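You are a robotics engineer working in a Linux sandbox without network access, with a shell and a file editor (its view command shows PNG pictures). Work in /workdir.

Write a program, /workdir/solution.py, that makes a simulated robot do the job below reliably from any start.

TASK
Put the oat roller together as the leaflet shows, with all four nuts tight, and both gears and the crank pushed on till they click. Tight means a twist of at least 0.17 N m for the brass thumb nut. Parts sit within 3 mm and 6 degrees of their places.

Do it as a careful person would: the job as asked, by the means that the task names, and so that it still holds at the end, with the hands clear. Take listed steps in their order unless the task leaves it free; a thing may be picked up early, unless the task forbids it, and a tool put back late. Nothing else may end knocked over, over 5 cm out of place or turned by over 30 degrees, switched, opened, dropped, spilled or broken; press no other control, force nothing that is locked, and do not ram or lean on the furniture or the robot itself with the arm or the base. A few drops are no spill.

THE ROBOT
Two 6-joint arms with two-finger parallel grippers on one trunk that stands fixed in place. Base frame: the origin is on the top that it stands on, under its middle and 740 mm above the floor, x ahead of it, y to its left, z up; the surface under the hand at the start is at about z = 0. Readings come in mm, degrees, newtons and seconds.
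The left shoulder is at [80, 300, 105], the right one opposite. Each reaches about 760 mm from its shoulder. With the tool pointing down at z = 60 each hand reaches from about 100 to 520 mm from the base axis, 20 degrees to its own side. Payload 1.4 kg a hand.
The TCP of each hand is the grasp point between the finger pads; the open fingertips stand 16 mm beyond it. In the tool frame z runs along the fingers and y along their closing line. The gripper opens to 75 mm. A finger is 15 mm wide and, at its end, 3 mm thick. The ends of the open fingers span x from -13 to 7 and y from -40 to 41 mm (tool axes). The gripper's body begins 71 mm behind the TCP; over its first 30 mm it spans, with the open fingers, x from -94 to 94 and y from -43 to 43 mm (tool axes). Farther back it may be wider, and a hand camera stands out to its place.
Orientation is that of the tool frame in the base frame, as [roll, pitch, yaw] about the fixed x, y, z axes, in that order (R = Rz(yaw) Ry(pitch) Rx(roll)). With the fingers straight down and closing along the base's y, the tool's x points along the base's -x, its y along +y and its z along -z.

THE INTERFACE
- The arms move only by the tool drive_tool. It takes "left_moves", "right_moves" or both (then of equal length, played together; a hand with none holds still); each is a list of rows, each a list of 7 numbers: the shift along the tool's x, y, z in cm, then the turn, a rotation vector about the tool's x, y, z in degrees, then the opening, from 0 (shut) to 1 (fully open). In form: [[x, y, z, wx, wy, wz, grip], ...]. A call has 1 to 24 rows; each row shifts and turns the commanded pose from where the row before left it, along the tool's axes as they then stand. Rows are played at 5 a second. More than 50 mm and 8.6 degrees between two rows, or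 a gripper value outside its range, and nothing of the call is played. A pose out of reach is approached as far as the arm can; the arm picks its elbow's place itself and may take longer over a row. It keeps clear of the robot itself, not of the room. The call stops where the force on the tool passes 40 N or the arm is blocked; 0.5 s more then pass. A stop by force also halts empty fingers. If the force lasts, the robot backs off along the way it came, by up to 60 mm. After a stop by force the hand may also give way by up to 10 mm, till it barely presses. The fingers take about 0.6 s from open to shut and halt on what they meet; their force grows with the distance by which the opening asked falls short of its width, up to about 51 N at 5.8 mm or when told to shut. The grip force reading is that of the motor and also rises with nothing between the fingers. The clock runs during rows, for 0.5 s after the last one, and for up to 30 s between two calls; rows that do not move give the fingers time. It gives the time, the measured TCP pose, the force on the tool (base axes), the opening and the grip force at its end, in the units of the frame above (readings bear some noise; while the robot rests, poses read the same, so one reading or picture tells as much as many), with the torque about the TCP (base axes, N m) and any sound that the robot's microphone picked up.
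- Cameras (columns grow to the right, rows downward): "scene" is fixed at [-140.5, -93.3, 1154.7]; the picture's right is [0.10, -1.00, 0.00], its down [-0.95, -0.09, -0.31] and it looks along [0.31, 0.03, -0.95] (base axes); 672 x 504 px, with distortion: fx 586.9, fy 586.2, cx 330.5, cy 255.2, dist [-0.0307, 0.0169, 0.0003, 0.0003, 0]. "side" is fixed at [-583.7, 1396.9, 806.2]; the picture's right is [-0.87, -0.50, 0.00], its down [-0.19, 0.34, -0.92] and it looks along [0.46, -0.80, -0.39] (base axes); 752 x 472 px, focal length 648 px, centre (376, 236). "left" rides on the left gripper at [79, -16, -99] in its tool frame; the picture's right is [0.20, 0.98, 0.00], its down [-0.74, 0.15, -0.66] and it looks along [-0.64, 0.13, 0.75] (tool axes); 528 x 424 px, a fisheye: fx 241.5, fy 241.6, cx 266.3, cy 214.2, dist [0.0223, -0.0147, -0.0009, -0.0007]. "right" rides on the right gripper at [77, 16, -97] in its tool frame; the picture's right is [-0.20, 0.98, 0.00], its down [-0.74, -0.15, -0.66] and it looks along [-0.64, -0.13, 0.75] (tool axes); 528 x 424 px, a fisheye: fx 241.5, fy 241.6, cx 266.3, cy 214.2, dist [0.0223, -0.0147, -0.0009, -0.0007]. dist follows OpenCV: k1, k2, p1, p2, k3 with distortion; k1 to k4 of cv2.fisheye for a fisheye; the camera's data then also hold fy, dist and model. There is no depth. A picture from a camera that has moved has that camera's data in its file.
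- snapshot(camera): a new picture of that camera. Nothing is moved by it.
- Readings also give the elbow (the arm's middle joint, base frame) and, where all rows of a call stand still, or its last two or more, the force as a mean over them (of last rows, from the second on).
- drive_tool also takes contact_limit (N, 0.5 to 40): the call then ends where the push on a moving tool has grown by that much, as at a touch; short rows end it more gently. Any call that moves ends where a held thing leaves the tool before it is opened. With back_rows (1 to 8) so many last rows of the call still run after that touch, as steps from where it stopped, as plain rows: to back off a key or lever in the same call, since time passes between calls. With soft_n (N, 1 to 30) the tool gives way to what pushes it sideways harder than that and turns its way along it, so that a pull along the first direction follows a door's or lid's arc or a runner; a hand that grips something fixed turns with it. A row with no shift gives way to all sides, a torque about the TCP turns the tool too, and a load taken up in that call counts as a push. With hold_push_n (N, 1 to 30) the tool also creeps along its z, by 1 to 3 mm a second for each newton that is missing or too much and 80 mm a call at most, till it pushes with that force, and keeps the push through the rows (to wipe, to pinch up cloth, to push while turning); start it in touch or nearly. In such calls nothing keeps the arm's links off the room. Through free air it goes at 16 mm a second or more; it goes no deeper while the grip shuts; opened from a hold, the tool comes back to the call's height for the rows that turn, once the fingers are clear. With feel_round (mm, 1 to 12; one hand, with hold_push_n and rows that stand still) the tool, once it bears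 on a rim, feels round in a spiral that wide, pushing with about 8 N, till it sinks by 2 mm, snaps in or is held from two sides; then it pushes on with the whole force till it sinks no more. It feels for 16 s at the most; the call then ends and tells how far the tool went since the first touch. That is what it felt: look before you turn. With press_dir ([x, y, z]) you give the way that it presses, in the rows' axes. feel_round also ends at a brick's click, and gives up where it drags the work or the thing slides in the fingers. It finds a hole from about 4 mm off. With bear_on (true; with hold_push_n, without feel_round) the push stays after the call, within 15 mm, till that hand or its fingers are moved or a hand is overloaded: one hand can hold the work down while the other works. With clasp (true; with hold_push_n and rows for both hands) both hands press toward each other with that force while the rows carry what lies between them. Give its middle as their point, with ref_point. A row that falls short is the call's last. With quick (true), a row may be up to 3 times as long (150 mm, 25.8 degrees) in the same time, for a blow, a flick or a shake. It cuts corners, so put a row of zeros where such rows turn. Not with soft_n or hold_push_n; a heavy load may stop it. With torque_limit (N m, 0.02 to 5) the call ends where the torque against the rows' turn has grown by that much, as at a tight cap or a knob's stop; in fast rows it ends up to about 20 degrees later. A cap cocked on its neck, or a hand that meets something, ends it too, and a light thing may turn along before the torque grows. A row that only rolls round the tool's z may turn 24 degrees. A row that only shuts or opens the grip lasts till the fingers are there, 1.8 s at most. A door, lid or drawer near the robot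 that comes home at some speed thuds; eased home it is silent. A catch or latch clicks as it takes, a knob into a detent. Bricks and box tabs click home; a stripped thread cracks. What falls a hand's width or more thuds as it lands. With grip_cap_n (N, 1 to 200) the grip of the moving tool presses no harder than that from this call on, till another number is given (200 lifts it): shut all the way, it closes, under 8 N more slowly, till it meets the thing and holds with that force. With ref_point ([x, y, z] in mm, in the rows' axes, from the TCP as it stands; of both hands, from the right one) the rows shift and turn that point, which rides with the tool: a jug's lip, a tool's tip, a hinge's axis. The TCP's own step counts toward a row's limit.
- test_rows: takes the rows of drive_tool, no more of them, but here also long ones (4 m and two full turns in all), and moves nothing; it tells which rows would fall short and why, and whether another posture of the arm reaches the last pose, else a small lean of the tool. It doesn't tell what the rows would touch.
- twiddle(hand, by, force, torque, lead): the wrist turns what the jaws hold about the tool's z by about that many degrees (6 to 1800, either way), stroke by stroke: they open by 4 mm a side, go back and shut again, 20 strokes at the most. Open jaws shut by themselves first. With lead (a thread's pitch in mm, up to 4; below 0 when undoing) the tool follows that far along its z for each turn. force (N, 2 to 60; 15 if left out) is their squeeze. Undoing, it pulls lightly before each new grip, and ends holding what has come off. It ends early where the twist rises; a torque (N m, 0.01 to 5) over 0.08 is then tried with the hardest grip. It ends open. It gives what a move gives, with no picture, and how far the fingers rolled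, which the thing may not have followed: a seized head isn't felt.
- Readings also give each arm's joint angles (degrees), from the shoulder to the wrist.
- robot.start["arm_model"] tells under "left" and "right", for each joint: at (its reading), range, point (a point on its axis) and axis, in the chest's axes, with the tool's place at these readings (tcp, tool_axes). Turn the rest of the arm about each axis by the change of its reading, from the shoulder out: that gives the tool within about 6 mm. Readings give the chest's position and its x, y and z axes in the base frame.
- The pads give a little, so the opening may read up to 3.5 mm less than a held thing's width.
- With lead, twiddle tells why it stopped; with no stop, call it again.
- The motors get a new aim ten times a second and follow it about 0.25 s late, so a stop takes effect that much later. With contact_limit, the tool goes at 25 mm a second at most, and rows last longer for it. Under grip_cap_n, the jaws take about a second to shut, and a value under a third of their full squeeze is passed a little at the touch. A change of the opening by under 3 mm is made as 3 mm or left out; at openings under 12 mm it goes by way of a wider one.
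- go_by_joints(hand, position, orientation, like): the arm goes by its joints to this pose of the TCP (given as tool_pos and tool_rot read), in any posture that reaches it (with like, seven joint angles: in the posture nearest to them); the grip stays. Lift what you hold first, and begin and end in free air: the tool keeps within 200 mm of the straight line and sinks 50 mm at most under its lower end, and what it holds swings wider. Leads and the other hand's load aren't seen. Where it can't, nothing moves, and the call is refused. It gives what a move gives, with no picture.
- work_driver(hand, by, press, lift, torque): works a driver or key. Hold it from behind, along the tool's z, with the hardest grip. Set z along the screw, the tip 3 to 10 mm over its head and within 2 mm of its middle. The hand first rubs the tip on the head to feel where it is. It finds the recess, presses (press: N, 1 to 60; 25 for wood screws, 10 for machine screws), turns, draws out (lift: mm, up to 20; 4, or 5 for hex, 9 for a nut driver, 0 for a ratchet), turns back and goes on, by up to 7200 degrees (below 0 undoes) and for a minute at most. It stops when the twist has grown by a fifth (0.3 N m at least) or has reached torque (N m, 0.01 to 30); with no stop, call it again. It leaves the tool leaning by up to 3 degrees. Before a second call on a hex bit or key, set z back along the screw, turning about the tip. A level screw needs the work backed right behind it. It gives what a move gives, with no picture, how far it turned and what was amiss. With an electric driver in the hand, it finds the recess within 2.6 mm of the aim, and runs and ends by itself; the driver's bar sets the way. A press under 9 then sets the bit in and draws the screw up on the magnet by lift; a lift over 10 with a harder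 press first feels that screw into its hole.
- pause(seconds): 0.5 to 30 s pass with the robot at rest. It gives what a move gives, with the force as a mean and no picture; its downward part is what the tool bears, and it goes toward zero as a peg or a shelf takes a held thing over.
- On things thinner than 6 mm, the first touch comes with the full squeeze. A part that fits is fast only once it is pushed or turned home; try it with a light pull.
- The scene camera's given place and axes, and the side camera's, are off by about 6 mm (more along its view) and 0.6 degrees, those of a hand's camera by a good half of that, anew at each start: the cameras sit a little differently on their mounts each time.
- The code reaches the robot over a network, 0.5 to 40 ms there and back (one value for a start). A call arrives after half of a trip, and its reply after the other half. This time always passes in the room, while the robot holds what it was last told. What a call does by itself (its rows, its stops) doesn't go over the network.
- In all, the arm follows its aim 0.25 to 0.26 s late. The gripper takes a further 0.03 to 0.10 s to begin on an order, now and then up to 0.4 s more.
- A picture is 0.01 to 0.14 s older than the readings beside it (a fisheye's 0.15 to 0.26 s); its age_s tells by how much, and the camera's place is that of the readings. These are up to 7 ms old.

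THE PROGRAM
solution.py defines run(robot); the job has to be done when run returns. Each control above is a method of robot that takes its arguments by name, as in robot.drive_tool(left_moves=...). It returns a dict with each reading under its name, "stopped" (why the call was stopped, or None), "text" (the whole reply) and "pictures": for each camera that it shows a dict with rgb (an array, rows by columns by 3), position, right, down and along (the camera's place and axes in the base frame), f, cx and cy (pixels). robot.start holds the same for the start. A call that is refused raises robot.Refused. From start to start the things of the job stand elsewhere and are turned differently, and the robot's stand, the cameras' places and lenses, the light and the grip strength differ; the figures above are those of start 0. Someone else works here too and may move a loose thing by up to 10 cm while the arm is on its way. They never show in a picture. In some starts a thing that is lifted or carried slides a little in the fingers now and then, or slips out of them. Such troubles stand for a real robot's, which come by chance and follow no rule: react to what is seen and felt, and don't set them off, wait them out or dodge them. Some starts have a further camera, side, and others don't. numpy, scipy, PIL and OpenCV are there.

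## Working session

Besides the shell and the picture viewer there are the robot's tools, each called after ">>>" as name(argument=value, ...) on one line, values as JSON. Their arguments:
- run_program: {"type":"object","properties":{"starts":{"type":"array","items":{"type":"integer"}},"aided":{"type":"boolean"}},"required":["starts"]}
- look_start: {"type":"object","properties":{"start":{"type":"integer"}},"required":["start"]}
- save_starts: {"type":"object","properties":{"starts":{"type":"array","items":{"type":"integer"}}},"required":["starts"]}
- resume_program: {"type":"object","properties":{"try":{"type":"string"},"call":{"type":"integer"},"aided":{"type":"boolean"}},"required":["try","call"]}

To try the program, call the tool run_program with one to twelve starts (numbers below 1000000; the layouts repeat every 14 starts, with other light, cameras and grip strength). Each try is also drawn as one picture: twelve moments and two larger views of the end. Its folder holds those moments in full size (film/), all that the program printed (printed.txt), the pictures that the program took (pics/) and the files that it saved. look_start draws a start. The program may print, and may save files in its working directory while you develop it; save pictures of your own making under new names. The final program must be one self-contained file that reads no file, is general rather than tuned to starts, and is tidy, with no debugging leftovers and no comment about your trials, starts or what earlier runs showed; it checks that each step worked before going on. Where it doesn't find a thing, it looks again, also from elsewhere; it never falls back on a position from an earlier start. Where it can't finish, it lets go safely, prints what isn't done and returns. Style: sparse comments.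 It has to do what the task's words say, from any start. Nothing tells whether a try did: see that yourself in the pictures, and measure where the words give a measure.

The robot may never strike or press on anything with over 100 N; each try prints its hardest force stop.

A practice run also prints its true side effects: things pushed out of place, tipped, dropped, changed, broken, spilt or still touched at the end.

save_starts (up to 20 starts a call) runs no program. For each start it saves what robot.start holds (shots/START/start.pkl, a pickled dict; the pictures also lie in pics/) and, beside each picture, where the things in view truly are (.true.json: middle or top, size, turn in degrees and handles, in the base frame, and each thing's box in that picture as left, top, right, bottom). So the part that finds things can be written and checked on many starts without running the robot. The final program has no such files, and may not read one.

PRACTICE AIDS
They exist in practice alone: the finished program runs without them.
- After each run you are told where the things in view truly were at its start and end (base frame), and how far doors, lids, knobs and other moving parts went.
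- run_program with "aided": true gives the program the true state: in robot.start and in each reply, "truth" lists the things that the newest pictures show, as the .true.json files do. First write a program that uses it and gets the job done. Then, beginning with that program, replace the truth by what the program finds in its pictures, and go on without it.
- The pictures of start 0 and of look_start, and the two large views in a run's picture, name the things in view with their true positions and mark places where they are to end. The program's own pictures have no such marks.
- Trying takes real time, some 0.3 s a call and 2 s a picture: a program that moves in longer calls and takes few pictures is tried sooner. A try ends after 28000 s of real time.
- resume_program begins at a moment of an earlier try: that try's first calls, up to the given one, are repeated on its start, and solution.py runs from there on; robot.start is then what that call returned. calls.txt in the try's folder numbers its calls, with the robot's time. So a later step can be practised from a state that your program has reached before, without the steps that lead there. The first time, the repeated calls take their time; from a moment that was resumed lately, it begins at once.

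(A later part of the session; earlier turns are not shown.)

```bash
cd /workdir; cat src/l_job.py
```

```text
# ---------------------------------------------------------------- the job

CARRIERS = {'fluted roller': 'frame', 'black roller': 'frame', 'white gear': 'black roller', 'brass gear': 'fluted roller',
            'crank': 'fluted roller', 'hopper': 'bar', 'lid': 'hopper'}
RING = rz(np.arange(0, 360, 60.0))[:, :3, 0]
PRESS_SPOTS = {'frame': [(0, -30, 82), (0, 0, 82), (0, 30, 82)], 'bar': [(0, -26, 9.8), (0, 26, 9.8)],
               'white gear': 9 * RING + (0, 0, 12), 'brass gear': 10 * RING + (0, 0, 12), 'crank': [(17, 0, 0), (17, 0, -5)]}
CLOSING_SPOTS = {'frame': [(2.6, 0, 16), (2.6, 0, 26)], 'bar': [(0, 0, 5), (0, -20, 5), (0, 20, 5)]}
ASIDE = {'box': 2.2, 'fluted roller': 2.8, 'black roller': 2.8, 'hopper': 2.8, 'lid': 2.8}
NUT_TRAVEL = 1960


def swing_of(crank):
    return np.degrees(twist_of(inv(crank.seat.goal) @ crank.rel)[0])


class Job(Hauler):
    def anchor(self, kind):
        """The kit's frame as it is given by the parts that a kind of part sits on."""
        carriers = self.world.of(CARRIERS.get(kind))
        if not carriers:
            return self.base.pose
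        own = [(-40, 0, 0), (40, 0, 0)] if len(carriers) == 1 else [(0, 0, 0)]
        due, found = (np.vstack([apply(T, own) for T in poses]) for poses in zip(*[(t.seat.goal, t.rel) for t in carriers]))
        angle = np.angle(complex(*(found[1] - found[0])[:2]) / complex(*(due[1] - due[0])[:2]), True)
        return self.base.pose @ shift(*found.mean(0)) @ rz(angle) @ shift(*-due.mean(0))

    def fetch(self, kind, seats):
        """Gets a part into a hand that can put it in one of the seats: (arm, seat)."""
        relays = cleared = 0
        for _ in range(12):
            self.review()
            things, places = self.loose(kind), [seat.on(self.anchor(kind)) for seat in seats]
            if any(self.right(thing) for thing in things if has_toppled(thing)):
                continue
            direct, takers = self.carry_ways(things, places), self.place_ways(things[0], places)
            log('FETCH', kind, [round(w.cost, 1) for w in direct[:3]], [round(w.cost, 1) for w in takers[:3]])  #D
            least = takers[0].cost if takers else np.inf

            def easier(skip):
                return [way for way in self.place_ways(things[0], places, skip) if way.cost < least - 1.3]

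            if least > 3.2 + cleared and self.make_way(easier, ()):
                cleared += 1
            elif not takers and not direct:
                break
            else:
                thing = direct[0].thing if direct else min(things, key=lambda t: np.linalg.norm(t.middle - self.base.middle))
                if not direct or not relays and direct[0].cost > least + 3.5:
                    givers, relays = self.lay_hold(thing), relays + 1
                    if not direct and self.carry_ways([thing], places) or self.relay(thing, givers, takers):
                        continue
                    if not direct and relays > 3:
                        break
                    if not direct:
                        self.put_aside(thing, [(*thing.middle[:2], 60)])
                        continue
                self.pick(direct[0].thing, direct[0])
                return direct[0].arm, seats[direct[0].place]
        raise Trouble('the %s cannot be brought to its place' % kind)

    def mount(self, kind):
        taken = [t.seat.goal[:3, 3] for t in self.world.of(kind) if t.seat]
        arm, seat = self.fetch(kind, [s for s in SEATS[kind] if not any(np.allclose(s.goal[:3, 3], p) for p in taken)])
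        thing, arm.clicked = arm.held, False
        turn, spare = self.insert(arm, lambda: seat.on(self.anchor(kind)))
        place = seat.on(self.anchor(kind))
        if kind == 'box':
            self.lower_box(arm, place, turn, spare)
        elif kind in CLICKING:
            self.push_on(arm, place, turn)
        else:
            if kind == 'frame':
                self.slide(arm, place, turn, 4, within=3.5)
                arm.line(moved(place.at(2), place.lean) @ turn @ inv(thing.rel), 3, trust=0)
            if not self.slide(arm, place, turn, place.short, place.lean) and place.left(thing.pose) > place.short + 6:
                raise Trouble('the %s sticks on its way in' % kind)
        thing.seat, thing.clicked = copy(seat), arm.clicked
        thing.seat.goal = moved(seat.goal, seat.home) @ (np.eye(4) if kind == 'crank' else turn)
        self.let_go(arm, arm.hold.opening(spare), self.base)
        return thing, arm

    def lower_box(self, arm, place, turn, spare):
        """Brings the box down clear of the back stop, as far as the hand allows, and then up against it."""
        room, tool = Room(arm, alone=True), turn @ inv(arm.held.rel)
        clear = [d for d in (0.5, 3) if room.crowding(place.at(d, moved(place.goal, place.home) @ tool)[None], arm.hold.opening(spare)) < np.inf]
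        short = min(clear + [place.short])
        if not self.slide(arm, place, turn, short + 1.5, within=2.5):
            raise Trouble('the box sticks on its way in')
        arm.line(moved(place.at(short), place.lean) @ tool, 2, trust=0, rest=3)

    def push_on(self, arm, place, turn):
        """Slides the held part along its shaft and pushes till it clicks, or as hard as the wrist can."""
        thing = arm.held
        if place.left(thing.pose) > 5:
            self.slide(arm, place, turn, 3.5, within=2.5)
        if place.left(thing.pose) > 8:
            raise Trouble('the %s sticks on its shaft' % thing.kind)
        if not arm.clicked:
            self.push(arm, place.goal @ turn @ inv(thing.rel), thing.rel[:3, 3], place.out, (6, 12, 18, 24, 30))

    def inspect(self, arm, thing):
        """Fits a part that was put in to a new picture, starting from each of the ways in which it may sit."""
        home, view = thing.seat.on(inv(self.base.pose) @ self.anchor(thing.kind)), View(arm.picture())
        arm.look(view, thing)
        sd = np.hypot(home.play, spread(0.8, 0.3 + 1.7 * np.abs(home.out @ home.goal[:3, :3])))
        guesses = [home.goal, thing.rel, home.at(4), home.at(8)]
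        if thing.kind == 'crank':
            swing = twist_of(inv(home.goal) @ thing.rel)[0]
            guesses, sd[0] = [home.at(d) @ rx(np.degrees(swing) * k) for d in (0, 3.5) for k in (1, 0.5, 0)], 0.12
        self.world.try_starts(arm, view, thing, guesses, sd)
        wider = [spread((0, k, k) if thing.kind in ROLLERS else (k, k, k * (thing.kind not in ROUND)), k) for k in (2.5, 6)]
        self.world.widen(arm, view, thing, wider, shift(*thing.shape.middle))

    def misfit(self, thing):
        """How far a part is from home along its way in and across it, and by what angle."""
        kind, place = thing.kind, thing.seat.on(self.anchor(thing.kind))
        axis = 0 if kind in (*ROLLERS, 'crank') else 2
        tilt = np.degrees(np.arccos(min(place.goal[:3, axis] @ thing.pose[:3, axis], 1)))
        aside, angle = gap(place.at(place.left(thing.pose)), thing.pose)
        log('MISFIT', kind, thing.match, np.round([place.left(thing.pose), aside, tilt, angle], 1), self.off(thing, place, np.eye(4)))  #D
        return place.left(thing.pose), aside, angle if kind in ('box', 'hopper', 'lid') else tilt

    def sits(self, thing):
        left, aside, angle = self.misfit(thing)
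        return left < 2 and aside < ASIDE.get(thing.kind, 5) and angle < (8 if thing.kind in ROUND else 4.5)

    def check(self, thing, arm):
        """Looks how a part sits, from more sides if that is in doubt; False if it does not show."""
        self.world.loosen(self.base, spread((0, 0, 0.3), (0.5, 0.5, 0)))
        sights, shun, before = [], [], thing.rel
        for _ in range(3):
            arm, thing.rel = arm or self.vantage(thing.middle, 170, shun), before
            self.inspect(arm, thing)
            if (thing.match or 0) > 0.42:
                fine = self.sits(thing) or thing.kind == 'nut' and not thing.clicked and self.misfit(thing)[1] < 2.5
                if fine and thing.match > 0.55:
                    return True
                sights.append((thing.match + 0.08 * fine, thing.rel))
                if len(sights) > 1:
                    break
            shun, arm = shun + [arm.camera[:3, 3]], None
        thing.rel = max(sights, key=lambda sight: sight[0])[1] if sights else before
        return bool(sights)

    def finish(self, thing, arm):
        """Checks that a part is home, and presses or screws it home or takes it up again if it is not."""
        kind, seat = thing.kind, thing.seat
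        for tries in range(5):
            if not self.check(thing, arm):
                if self.has_fallen(thing):
                    break
                thing.rel = seat.goal
            (left, aside, angle), place = self.misfit(thing), seat.on(self.anchor(kind))
            if self.sits(thing) and (thing.clicked or kind not in (*CLICKING, 'nut') or kind in CLICKING and tries > 1):
                return
            if kind == 'nut' and aside < 5:
                arm = self.screw(thing, arm)
            elif kind == 'box' and left < 2 and angle < 4.5 and tries < 2:
                arm = self.push_in(thing)
            elif kind in PRESS_SPOTS and aside < 5:
                spots = np.array(PRESS_SPOTS[kind], float)
                heights = apply(thing.rel, spots) @ seat.out
                forces = (8, 16, 24, 32, 40, 48) if kind in CLICKING else (5, 10 + 5 * tries)
                arm = self.press(thing, place, spots[heights > heights.max() - 1.2], forces, 14 * (kind in ROUND))
                thing.clicked |= arm.clicked
            else:
                self.take_out(thing, place)
                break
        raise Trouble('the %s does not sit right' % kind)

    def take_out(self, thing, place):
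        self.world.hand_over(thing, None)
        thing.seat = None
        for way in self.pick_ways(thing)[:1]:
            self.pick(thing, way)
            way.arm.place = place

    def close_up(self, thing):
        """Pushes a frame or bar inward against its studs, so that the shafts stand out far enough for the gears to click."""
        side = np.sign(thing.rel[0, 3])
        out = side * self.base.pose[:3, 0]
        spots = np.array(CLOSING_SPOTS[thing.kind]) + 8 * np.round(out @ thing.pose[:3, :3])
        arm = self.press(thing, Place(moved(thing.pose, -1.5 * out), out=out), spots, (7, 12, 18, 25), lean=84, enough=11)
        self.world.put(thing, moved(thing.seat.goal, (-0.7 * side, 0, 0)), self.base, 0.7 * thing.seat.play)
        for roller in self.world.of(*ROLLERS):
            self.world.loosen(roller, spread(0, (0.7, 0, 0)))
        self.world.loosen(self.base, spread((0, 0, 0.3), (1, 1, 0)))
        arm.look()
        show_truth(self, thing.kind, *ROLLERS)  #D

    def push_in(self, box):
        """Pushes the box by its knob up against the back stop."""
        arm = self.shove(box, self.base.pose @ box.seat.goal, (0, -77.5, 22), -self.base.pose[:3, 1], 3.5)
        self.world.put(box, box.seat.goal, self.base, box.seat.play)
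        arm.look()
        show_truth(self, 'box')  #D
        return arm

    def hang(self, crank):
        """Swings the crank down to hang straight."""
        for _ in range(3):
            swing = swing_of(crank)
            log('SWING', swing)  #D
            if abs(swing) < 3:
                return
            side, goal = np.sign(swing), crank.pose @ rx(-swing)
            self.check(crank, self.shove(crank, goal, (44, 11 * side, -55), side * goal[:3, 1]))

    def has_fallen(self, thing):
        """Whether a part that does not show in its seat lies on the table instead."""
        rel, spot, thing.dropped = thing.rel, self.base.middle[:2], True
        if self.find([thing], [self.shoot(self.scene)], (spot - 260, spot + 260), 0.8):
            thing.seat, thing.lost = None, True
            return True
        thing.dropped = False
        self.world.put(thing, rel, self.base, spread(1, 1))
        return False

    def sweep(self, arm, nut):
        """The longest clear arc of tool poses round a nut, in the tightening direction, with its worth."""
        room, found = Room(arm, (nut,), alone=True), [(-9, None)]
        axis = shift(*nut.pose[:2, 3], self.base.pose[2, 3] + BAR_TOP + 12.5)
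        for lean in (-45, -35, -25, -15, 0):
            G = axis @ rz(-np.arange(0, 360, 10.0)) @ DOWN @ ry(lean) @ shift(z=-10)
            Q, margin = arm.joints_for(G, False)
            clear = [m > 5 and room.crowding(T[None], 34) < 1 for T, m in zip(G, margin)]
            for i in np.flatnonzero(clear):
                arc = [i]
                for k in np.arange(i + 1, i + 19) % 36:
                    if not clear[k] or np.abs(Q[k] - Q[arc[-1]]).max() > 22:
                        break
                    arc.append(k)
                arc = arc[:len(arc) - 1 + len(arc) % 2]
                found.append((len(arc) + min(margin[arc].min(), 20) / 20 + lean / 100, G[arc]))
        return max(found, key=lambda f: f[0])

    def run_down(self, arm, nut, arc):
        """Spins a nut with quick, light strokes to just short of its seat."""
        aims = list(arm.chain.forward(arm.joints_for(arc[::2])[0]))
        for _ in range(50):
            count = min(len(aims), int((NUT_TRAVEL - nut.turned) / 20) + 1)
            if count < 3:
                break
            here = int(np.argmin([gap(arm.aim, A)[1] for A in aims]))
            back = [arm.aim] + aims[here::-1][1:] + aims[:1]
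            done = arm.play(back + aims[:count], [34] * len(back) + [20] * count, quick=True)
            nut.turned += 20 * (count - 1 if done else np.argmin([gap(arm.aim, A)[1] for A in aims]))
            log('stroke', nut.turned, arm.stopped, round(self.twist(arm, nut), 2), arm.opening, arm.squeeze, arm.force)  #D
        arm.resync()

    def twist(self, arm, nut):
        return arm.torque[2] + np.cross(arm.pose[:3, 3] - nut.pose[:3, 3], arm.force)[2] / 1000

    def tighten(self, arm, nut, arc):
        """Turns a nut on with the hardest grip until it resists well beyond the twist asked for."""
        Q = arm.joints_for(arc)[0]
        for _ in range(2500 // (10 * len(arc))):
            here = int(np.abs(Q - arm.q).sum(1).argmin())
            arm.fingers(34)
            arm.follow(Q[here::-1], trust=0, rest=1, quick=True)
            arm.fingers(0)
            if not 19 < arm.opening < 26:
                raise Trouble('the grip on a nut failed')
            arm.follow(Q[1:], trust=0, rest=0, torque_limit=0.22)
            log('tighten', arm.stopped, self.twist(arm, nut), arm.opening, arm.force, int(np.abs(Q - arm.q).sum(1).argmin()))  #D
            if arm.stopped or self.twist(arm, nut) > 0.18:
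                T = arm.pose
                for extra in (4, 9, 14):
                    arm.line(shift(*nut.pose[:3, 3]) @ rz(-extra) @ shift(*-nut.pose[:3, 3]) @ T, trust=0, rest=0)
                    log('  more', extra, self.twist(arm, nut), arm.opening, arm.force)  #D
                    if self.twist(arm, nut) > 0.35:
                        return True
        return False

    def screw(self, nut, near):
        self.world.pin(nut, nut.seat.at(nut.seat.left(nut.rel)), nut.seat.play)
        _, arc, arm = max(((*self.sweep(a, nut), a) for a in self.arms), key=lambda f: f[0] + 2 * (f[2] is near))
        if arc is None or len(arc) < 5:
            raise Trouble('a nut cannot be turned')
        log('ARC', arm.side, len(arc), arc[0][:3, 2])  #D
        start = int(np.argmin([gap(arm.pose, G)[1] for G in arc[::2]])) * 2
        self.go(arm, arm.joints_for(arc[start] @ shift(z=-30))[0], 34)
        arm.look()
        arc = moved(arc, apply(self.base.pose, nut.seat.goal[:3, 3]) + 12.5 * UP - apply(arc[0], (0, 0, 10)))
        arm.line(arc[start])
        arm.settle(arc[start], (0, 0, 10), within=0.6)
        self.run_down(arm, nut, arc)
        self.world.put(nut, nut.seat.at(0.5), self.base, spread((0.2, 0.2, 0.01), (0.2, 0.2, 2)))
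        nut.clicked = self.tighten(arm, nut, arc)
        arm.resync()
        arm.fingers(34)
        arm.retreat()
        return arm

    def fit(self, kind):
        """Fits one more part of a kind."""
        thing, arm = next(((t, None) for t in self.world.of(kind) if t.seat and not t.done), None) or self.mount(kind)
        self.finish(thing, arm)
        thing.done, self.tried = True, None
        if kind != 'crank':
            self.world.pin(thing, inv(self.base.pose) @ self.anchor(kind) @ thing.seat.goal, thing.seat.play)
        show_truth(self, kind)  #D

    def persist(self, step, *arguments, tries=6):
        for tries_left in range(tries)[::-1]:
            try:
                step(*arguments)
                log('STEP OK', step.__name__, [getattr(a, 'kind', a) for a in arguments], 'clock', Counter.last.get('clock'))  #D
                return
            except Exception as trouble:
                self.free_hands(trouble)
                if time.time() - T0 > TIME_CAP: raise  #D
                if not tries_left:
                    raise

    def free_hands(self, trouble):
        for _ in range(3):
            with suppress(Exception):
                return self.recover(trouble)
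            log('RECOVERY FAILED')  #D
        for arm in self.arms:
            if arm.held:
                self.abandon(arm)

    def abandon(self, arm):
        """Takes the held thing back to where it was picked up, lowers it until it meets something, and lets go."""
        thing, T = arm.held, arm.hold.origin
        rise = max(-apply(T @ thing.rel, thing.shape.hull)[:, 2].min(), 0)
        ways = [arm.joints_for(moved(T, (rise + height) * UP)) for height in (20, 40, 10)]
        for q, _ in sorted(ways, key=lambda way: way[1] < 0):
            with suppress(Trouble):
                self.go(arm, q)
                break
        for share in (1, 0.8, 0.6, 0.4):
            with suppress(Trouble):
                arm.line(moved(arm.pose, share * (T[2, 3] - arm.pose[2, 3]) * UP), 4, trust=0, contact_limit=5 + arm.load)
                break
        thing.lost = thing.dropped = True
        self.let_go(arm, arm.hold.opening(4), None)

    def finishing_touches(self, kind):
        """What is left to do once all parts of a kind are in: (step, part) pairs."""
        if kind == 'box':
            return [(self.push_in, box) for box in self.world.of('box')]
        if kind == 'black roller':
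            return [(self.close_up, frame) for frame in self.world.of('frame')]
        if kind == 'bar':
            return [(self.close_up, bar) for bar in self.world.of('bar') if bar.rel[0, 3] > 0]
        return [(self.hang, crank) for crank in self.world.of('crank') if kind == 'crank']

    def assemble(self):
        self.persist(self.survey)
        self.persist(self.bring_base)
        for kind in SEATS:
            checkpoint(self, kind.split()[0])  #D
            for _ in range(COUNT[kind]):
                self.persist(self.fit, kind, tries=10)
            for step, thing in self.finishing_touches(kind):
                with suppress(Exception):
                    self.persist(step, thing, tries=3)

    def stand_back(self):
        for arm in self.arms * 2:
            with suppress(Exception):
                self.park(arm)

    def shortcomings(self):
        for thing in (thing for kind in SEATS for thing in self.world.of(kind)):
            if not thing.done:
                yield 'a %s is not fitted' % thing.kind
            elif thing.kind in CLICKING and not thing.clicked:
                yield 'the %s was not heard to click' % thing.kind
            elif thing.kind == 'crank' and abs(swing_of(thing)) > 6:
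                yield 'the crank does not hang straight'


def run(robot):
    robot = Counter(robot)  #D
    job = Job(robot)
    try:
        job.assemble()
    except Exception as trouble:
        log('STEP FAILED', traceback.format_exc()[-900:])  #D
        print('Stopped:', trouble)
    job.stand_back()
    missing = list(job.shortcomings())
    print('Not done: ' + '; '.join(missing) if missing else 'The oat roller is put together.')
    log('END', missing)  #D
```

```bash
cd /workdir; cat src/i_job.py
```

```text
# ---------------------------------------------------------------- carrying things

TIP = np.array([0.0, 0.0, 15.5])
SEARCH = np.array([(0, 0), (1.2, 0), (-1.2, 0), (0, 0), (0, 1), (0, -1), (2.4, 0), (-2.4, 0), (1.4, 1.2), (-1.4, -1.2), (1.4, -1.2), (-1.4, 1.2)])


class Place:
    """Where a thing is to go: it comes in against `out` and first meets its seat `entry` before the goal.

    It is let go `short` of the goal, leaning aside by `lean`, and comes to rest within `play` of `home` from the goal."""

    def __init__(self, goal, entry=0.0, play=None, out=UP, lean=(0, 0, 0), home=(0, 0, 0), short=0.0, turns=None, push=0.0):
        self.out, self.lean, self.home = np.array([out, lean, home], float)
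        self.goal, self.entry, self.play, self.short, self.turns, self.push = goal, entry, play, short, turns, push

    def on(self, T):
        place = copy(self)
        place.goal, place.out, place.lean, place.home = T @ self.goal, *(T[:3, :3] @ v for v in (self.out, self.lean, self.home))
        return place

    def left(self, T):
        return (T[:3, 3] - self.goal[:3, 3]) @ self.out

    def at(self, distance, goal=None):
        return moved(self.goal if goal is None else goal, self.out * distance)

    def goals(self, kind):
        return self.goal @ (symmetries(kind) if self.turns is None else self.turns)

    def paths(self, G):
        free = moved(self.at(self.short, G), self.home)
        return np.stack([free, self.at(self.entry / 2, G), free @ shift(z=-18), free @ shift(z=-36), self.at(self.entry + 16, G)], -3)


def shaft_seat(y, x, end, rest, push, turns=None):
    return Place(shift(x, y, SHAFT_Z) @ rest, end - x, spread(0.6, (0.5, 0.5, 0.5)), (1, 0, 0), turns=turns, push=push)


SEATS = {
    'frame': [Place(shift(STUD_X, 0, PLATE), STUD_TOP - PLATE, spread((0.1, 0.1, 0.8), (0.8, 0.6, 0.1)), lean=(2, 0, 0)).on(rz(a))
              for a in (0, 180)],
    'box': [Place(shift(0, -2.2, PLATE), FRAME_TOP - PLATE, spread((0.1, 0.1, 1), (1, 1, 0.1)), lean=(0, 4.5, 0), home=(0, 3, 0), short=5.5)],
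    'fluted roller': [Place(shift(0, -ROLLER_Y, SHAFT_Z), 21, spread((0.1, 0.2, 0.5), (0.7, 0.5, 0.2)))],
    'black roller': [Place(shift(0, ROLLER_Y, SHAFT_Z), 21, spread((0.1, 0.2, 0.5), (0.7, 0.5, 0.2)))],
    'bar': [Place(shift(a * STUD_X, 0, FRAME_TOP), STUD_TOP - FRAME_TOP, spread((0.2, 0.2, 0.7), (0.5, 0.5, 0.1)),
                  lean=(min(0.5 * a, 0), 0, 0), short=5.5) for a in (-1, 1)],
    'nut': [Place(shift(*at, BAR_TOP), STUD_TOP - BAR_TOP, spread(0.3, (0.2, 0.2, 0.2)), short=6) for at in STUDS],
    'white gear': [shaft_seat(ROLLER_Y, 48, 60, ry(90), 16)],
    'brass gear': [shaft_seat(-ROLLER_Y, 48, 74, ry(90), 16)],
    'crank': [shaft_seat(-ROLLER_Y, 61, 74, np.eye(4), 8, rx(np.arange(-45, 46, 7.5)))],
    'hopper': [Place(shift(0, 0, BAR_TOP), 11, spread((0.2, 0.2, 1), (0.8, 0.8, 0.2)))],
    'lid': [Place(shift(0, 0, BAR_TOP + 70), 6, spread((0.2, 0.2, 1.5), (1.2, 1.2, 0.2)))]}


def pick_paths(G):
    return np.stack([G, G @ shift(z=-18), G @ shift(z=-42), moved(G, 22 * UP)], -3)


def slant(paths):
    """A cost for a tilted closing line; infinite where the hand would dip into the table."""
    low = apply(paths[:, 0], hand_shape(20, 1.0).hull)[..., 2].min(-1)
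    return np.where(low > -4, 0.6 * paths[:, 0, 2, 1] ** 2, np.inf)


def wrench(arm, poses, force, slack=0.0):
    """A cost for what a push with the fingertips asks of the soft wrist."""
    torque = np.abs(arm.chain.effort(arm.joints_for(poses, False)[0], TIP, force)[..., 3:]).max(-1)
    return np.where(torque < 3 + slack / 5, torque ** 2 / 2, np.inf)


def touches(spot, out, toward, azimuths, leans, opening=0):
    """Tool poses whose foremost fingertip corner touches a spot on a face that looks along `out`."""
    side = unit(np.cross(toward, out))
    frame = pose(np.array([np.cross(side, -out), side, -out]).T, spot)
    G = frame @ rz(np.array(azimuths, float))[:, None, None] @ ry(np.array(leans, float))[:, None] @ rz(np.arange(0, 360, 15.0))
    G, tips = G.reshape(-1, 4, 4), hand_shape(opening).hull
    tips = apply(G, tips[tips[:, 2] > 15]) - spot
    weight = np.exp(-(tips @ out))[..., None]
    contact = (tips * weight).sum(1) / weight.sum(1)
    return moved(G, -contact + (contact @ out - (tips @ out).min(1))[:, None] * out)


class Choices:
    """What each grip would cost one arm at one end of a carry; the exact cost is worked out on demand."""

    def __init__(self, room, grips, paths, spares, costs=0.0):
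        self.room, self.grips, self.paths, self.spares, self.known = room, grips, paths, spares, {}
        self.costs = costs + slant(paths.reshape(-1, *paths.shape[2:])).reshape(paths.shape[:2])
        self.bound = (self.costs + strain(room.arm, paths, room.slack).max(-1)).min(1)

    def exact(self, i):
        """Cost, index of the path, and the room to leave beside each finger."""
        if i not in self.known:
            for k, spare in enumerate(self.spares):
                cost, j = self.room.best(self.paths[i], self.costs[i], self.grips[i].opening(spare))
                self.known[i] = cost + k, j, spare
                if j is not None:
                    break
        return self.known[i]

    def some(self, count):
        """The cheaper of the ways that work."""
        order = [i for i in np.argsort(self.bound + [g.cost for g in self.grips]) if self.bound[i] < np.inf]
        return list(islice((Way(self, i) for i in order if self.exact(i)[0] < np.inf), count))


class Way:
    """How one arm uses one grip at one end of a carry."""

    def __init__(self, choices, i):
        self.arm, self.grip = choices.room.arm, choices.grips[i]
        cost, self.index, self.spare = choices.exact(i)
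        self.cost, self.path, self.swept = cost + self.grip.cost, choices.paths[i][self.index], np.zeros((0, 4))

    @property
    def zone(self):
        """Spheres round the room that it needs."""
        arm, hand = self.arm, hand_shape(round(self.grip.opening(self.spare)), self.arm.chain.sign).balls
        C, r = arm_balls(arm, arm.joints_for(self.path[0], False)[0], False)
        return np.vstack([np.c_[C, r], self.swept, *[placed(T, hand) for T in self.path]])


def placed(T, balls):
    return np.c_[apply(T, balls[:, :3]), balls[:, 3]]


def by_cost(ways):
    return sorted(ways, key=lambda way: way.cost)


def pick_choices(room, kind, T, grips):
    tools = np.array([g.tool for g in grips])[:, None]
    return Choices(room, grips, pick_paths(T @ symmetries(kind) @ tools), (6, 3))


def place_costs(arm, place, goals, G, slack=0.0):
    """What it costs to push a thing home with the tool at G, and to leave it swung away from its rest."""
    costs = wrench(arm, G, -place.push * place.out, slack) if place.push else 0.0
    return costs + 8 * (place.turns is not None) * (1 - goals[..., 2, 2])


def place_choices(room, kind, place, grips):
    goals = place.goals(kind)
    G = goals @ np.array([g.tool for g in grips])[:, None]
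    return Choices(room, grips, place.paths(G), (3.5, 2), place_costs(room.arm, place, goals, G, room.slack))


def cheapest(first, second):
    """The way to pick whose grip serves both ends of a carry best, in a list that is empty if there is none."""
    own = np.array([g.cost for g in first.grips])
    bound, found = own + first.bound + second.bound, []
    for i in np.argsort(bound):
        least = found[0].cost if found else np.inf
        if bound[i] >= least - 0.3:
            break
        cost = own[i] + second.exact(i)[0]
        if cost + first.bound[i] < least and cost + first.exact(i)[0] < least:
            found = [Way(first, i)]
            found[0].cost += second.exact(i)[0]
    return found


def overhang(arm, T):
    """How far the fingertips would reach into the table with the held thing at T."""
    low = apply(T @ inv(arm.held.rel), hand_shape(round(arm.opening)).hull)[:, 2].min()
    return np.clip(0.5 - low, 0, 10) * (arm.held.kind not in ROLLERS)


class Hands(Scout):
    """Picking up and putting down."""

    def grasp(self, thing, way):
        arm, grip, turn = way.arm, way.grip, symmetries(thing.kind)[way.index]
        tool, centre, self.tried = turn @ grip.tool, apply(turn, grip.centre), grip
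        log('PICK', thing.kind, arm.side, np.round(thing.pose[:3, 3]), 'tool z', np.round((thing.pose @ tool)[:3, 2], 2), 'x', np.round((thing.pose @ tool)[:3, 0], 2), 'centre', grip.centre, 'cost', round(grip.cost, 2), round(way.cost, 2), way.spare)  #D
        self.go(arm, arm.joints_for(thing.pose @ tool @ shift(z=-42))[0], grip.opening(way.spare))
        self.world.loosen(thing, spread((0, 0, thing.turn_shows), (1, 1, 0)), flat_axes(thing))
        self.sight(arm, thing)
        arm.line(thing.pose @ tool @ shift(z=-18))
        self.sight(arm, thing)
        arm.line(thing.pose @ tool, 8)
        arm.settle(thing.pose @ tool, apply(inv(tool), centre), within=0.6)
        arm.hold = Grip(tool, centre, grip.width, grip.cost)

    def pick(self, thing, way):
        self.grasp(thing, way)
        arm, grip, tool, centre = way.arm, way.grip, way.arm.hold.tool, way.arm.hold.centre
        arm.hold.origin, arm.hold.match = arm.pose, thing.match or 0
        if thing.outline[:, 2].min() < 14:
            thing.stood = thing.pose
        self.world.hand_over(thing, arm)
        arm.fingers(0)
        log('closed', arm.opening, 'for', grip.width, 'rel', np.round(twist_of(inv(tool) @ inv(thing.rel)) * [57.3, 57.3, 57.3, 1, 1, 1], 1))  #D
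        if not max(grip.width - 4.5, 0.8) < arm.opening < grip.width + 2.5:
            self.let_go(arm, max(grip.opening(way.spare), arm.opening + 6), None)
            thing.lost = True
            raise Trouble('the grip on the %s failed' % thing.kind)
        axes = pose(tool[:3, :3], centre)
        self.world.loosen(thing, spread((1.5, 0.5, 1.5), (0.4, 1.5, 0.4)), axes)
        self.world.pin(thing, inv(tool), spread((0.5, 20, 0.5), (20, 0.2, 20)), axes)
        arm.load = WEIGHT.get(thing.kind, 0.3)
        arm.line(moved(arm.pose, 22 * UP), 8, rest=2)
        self.check_hold(arm, 1.0)

    def check_hold(self, arm, slip):
        """Sees how the held thing lies in the fingers now; True if it has slid."""
        thing, sd = arm.held, spread((0.4, 1.5, 0.8), (1, 0.1, 1))
        before, axes = thing.rel, pose(inv(thing.rel)[:3, :3], arm.hold.centre)
        self.world.loosen(thing, slip * sd, axes)
        arm.look()
        swung = sd * (1, 8, 1, 1, 1, 1)
        self.world.widen(arm, arm.view, thing, (swung, 4 * sd, 8 * sd), axes, np.clip(arm.hold.match - 0.14, 0.42, 0.62))
        arm.hold.match = max(arm.hold.match, thing.match or 0)
        log('in hand', np.round(twist_of(inv(arm.hold.tool) @ inv(thing.rel)) * [57.3, 57.3, 57.3, 1, 1, 1], 1), thing.match, 'F', arm.force, arm.torque)  #D
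        return max(gap(before @ axes, thing.rel @ axes)) > 3.5

    def let_go(self, arm, opening, parent):
        thing = arm.held
        self.world.hand_over(thing, parent)
        arm.load, arm.push, arm.target = 0.0, None, arm.q
        arm.play([arm.chain.forward(arm.q)] * 3, [arm.grip, opening, opening])
        self.world.loosen(thing, spread(0.7, 0.7))
        arm.retreat()

    def carry(self, arm, place):
        """Brings the held thing to just before its place; returns the goal chosen and the room beside the fingers."""
        thing, arm.place = arm.held, place
        for _ in range(3):
            grip = Grip(inv(thing.rel), arm.hold.centre, arm.hold.width, 0)
            _, j, spare = place_choices(Room(arm, alone=True, slack=2.5), thing.kind, place, [grip]).exact(0)
            if j is None:
                raise Trouble('the %s cannot be put in place as it is held' % thing.kind)
            turn = inv(place.goal) @ place.goals(thing.kind)[j]
            log('CARRY', thing.kind, round(_, 1), 'tool z', np.round((place.goal @ turn @ grip.tool)[:3, 2], 2))  #D
            self.go(arm, arm.joints_for(place.at(place.entry + 16) @ turn @ grip.tool)[0])
            if not self.check_hold(arm, 1.5):
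                break
        return turn, spare

    def set_down(self, arm, T):
        thing, place = arm.held, Place(moved(T, overhang(arm, T) * UP), 8 * (arm.held.kind in ROLLERS))
        turn, spare = self.carry(arm, place)
        arm.line(place.at(5) @ turn @ inv(thing.rel))
        arm.line(place.at(-1.5) @ turn @ inv(thing.rel), 3, trust=0)
        self.let_go(arm, arm.hold.opening(spare), None)
        self.world.put_on_table(thing, T if thing.kind in ROLLERS else T @ turn, 2, 3)
        if thing.dropped:
            self.refind(thing)
        else:
            self.sight(arm, thing)

    def insert(self, arm, locate):
        """Feeds the held thing a little way into the place that `locate` gives from what is known."""
        thing = arm.held
        turn, spare = self.carry(arm, locate())
        for offset in SEARCH:
            for _ in range(2):
                place = locate()
                T = place.at(place.entry + 3) @ turn @ inv(thing.rel)
                arm.line(T, 6)
                self.check_hold(arm, 0.3)
                place = locate()
                if gap(T @ thing.rel, place.at(place.entry + 3) @ turn)[0] < 1.5:
                    break
            across = unit(np.cross(place.out, thing.middle - arm.camera[:3, 3]))
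            T = moved(place.at(place.entry + 2.5), offset @ np.array([np.cross(across, place.out), across])) @ turn @ inv(thing.rel)
            arm.line(T)
            arm.settle(T, thing.rel[:3, 3], place.out)
            before, depth = arm.force, 8.5 if place.push else min(5.0, place.entry - place.short - 1.5 * bool(place.short))
            arm.line(moved(T, -place.out * (2.5 + depth)), 1.5, trust=0, contact_limit=14)
            left, resisted = place.left(thing.pose), (arm.force - before) @ place.out > 5
            log('bite', offset, 'left', round(left, 1), 'of', place.entry, 'F', arm.force - before, arm.torque, 'off', self.off(thing, place, turn), arm.stopped)  #D
            if left < place.entry - 5.7 or (not place.push and not resisted and left < place.entry - depth + 1.9):
                return turn, spare
            arm.line(T, 3, trust=0)
        raise Trouble('the %s does not go in' % thing.kind)

    def slide(self, arm, place, turn, end, lean=0.0, within=1.6, tries=7):
        """Slides the held thing on until it is `end` from its goal, freeing it where it catches; True if it got there."""
        thing, left = arm.held, None
        side = unit(np.cross(place.out, (0.1, 1, 0.1)))
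        for k in range(tries):
            wander = lean + 1.2 * min(k, 1) * rotvec(2.4 * k * place.out) @ side
            tool = moved(place.goal, wander) @ turn @ inv(thing.rel)
            if k:
                arm.line(place.at(min(left + 2.5, place.entry - 2), tool), 3, trust=0)
            arm.line(place.at(end - 1.5, tool), 5, trust=0, contact_limit=6 + arm.load + 1.5 * k)
            if k % 3 == 2:
                self.check_hold(arm, 0.7)
            left = place.left(thing.pose)
            log('slide', k, 'F', arm.force, arm.torque, 'off', self.off(thing, place, turn), arm.stopped)  #D
            if left < end + within:
                return True
        return False

    def off(self, thing, place, turn):  #D
        return np.round(twist_of(inv(place.goal @ turn) @ thing.pose) * [57.3, 57.3, 57.3, 1, 1, 1], 1)  #D

    def poise(self, spots, out, leans, force, distance, opening=0, skip=(), extra=()):
        """Brings a fingertip to some distance before one of some spots on a face that looks along `out`: (arm, touching pose)."""
        found = []
        for arm, spot in product(self.arms, spots):
            G = touches(spot, out, (0.1, 0.3, 1), range(0, 360, 30), leans, opening)
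            paths = np.stack([moved(G, d * out) for d in (3, distance / 2, distance)], 1)
            costs = wrench(arm, G, -force * out) + 2 * (1 + G[:, :3, 2] @ out)
            costs += sum(3 * old.cost * (G[:, :3, 2] @ old.way > 0.9) for old in self.poised if old.arm is arm)
            cost, i = Room(arm, skip, extra, True).best(paths, costs, opening, 300)
            if i is not None:
                found.append((cost, arm, G[i]))
        if not found:
            raise Trouble('no finger gets to the place to push')
        cost, arm, G = min(found, key=lambda f: f[0])
        log('POISE', arm.side, cost, np.round(G[:3, 2], 2), np.round(out, 2))  #D
        self.tried = SimpleNamespace(arm=arm, way=G[:3, 2], cost=0.0)
        self.poised.append(self.tried)
        self.go(arm, arm.joints_for(moved(G, distance * out))[0], opening)
        return arm, G

    def press(self, thing, place, spots, forces, opening=0, lean=60, enough=np.inf):
        """Presses a thing on toward its place with the fingertips, at one of some spots (in its frame)."""
        before = thing.pose
        arm, G = self.poise(apply(before, spots), place.out, range(0, lean + 1, 12), min(forces[-1], enough, 18), 30, opening)
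        arm.look()
        G, place = thing.pose @ inv(before) @ G, place.on(thing.pose @ inv(before))
        arm.line(place.at(3, G))
        T = place.at(-place.left(thing.pose), G)
        self.push(arm, T, TIP, place.out, forces, enough)
        arm.line(place.at(30, T))
        return arm

    def shove(self, thing, goal, spot, out, past=0.8):
        """Moves a light thing sideways to a goal, with a fingertip on a spot (in its frame) that looks along `out`."""
        before, distance = self.base.pose, max((apply(thing.pose, spot) - apply(goal, spot)) @ out, 0) + 14
        arm, G = self.poise([apply(goal, spot)], out, range(15, 91, 15), 3, distance, 0, (thing,), [(thing.shape, goal)])
        arm.look()
        G = self.base.pose @ inv(before) @ G
        arm.line(moved(G, distance * out))
        arm.line(moved(G, -past * out), 2.5, trust=0, rest=3)
        arm.line(moved(G, 14 * out), 5)
        return arm

    def push(self, arm, T, point, out, forces, enough=np.inf):
        """Pushes harder and harder, till there is a click or the force felt is enough."""
        arm.clicked, idle = False, arm.force
        for force in forces:
            went = arm.line(T, 3, trust=0, push=(point, -force * out), rest=3)
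            log('push', force, 'F', round((arm.force - idle) @ out, 1), arm.force, arm.torque, 'off', apply(arm.pose, point) - apply(T, point), round(gap(arm.pose, T)[1], 1), arm.clicked)  #D
            if arm.clicked or not went or (arm.force - idle) @ out > enough or (apply(T, point) - apply(arm.pose, point)) @ out > 6:
                break
        arm.line(T, 3, trust=0)
```

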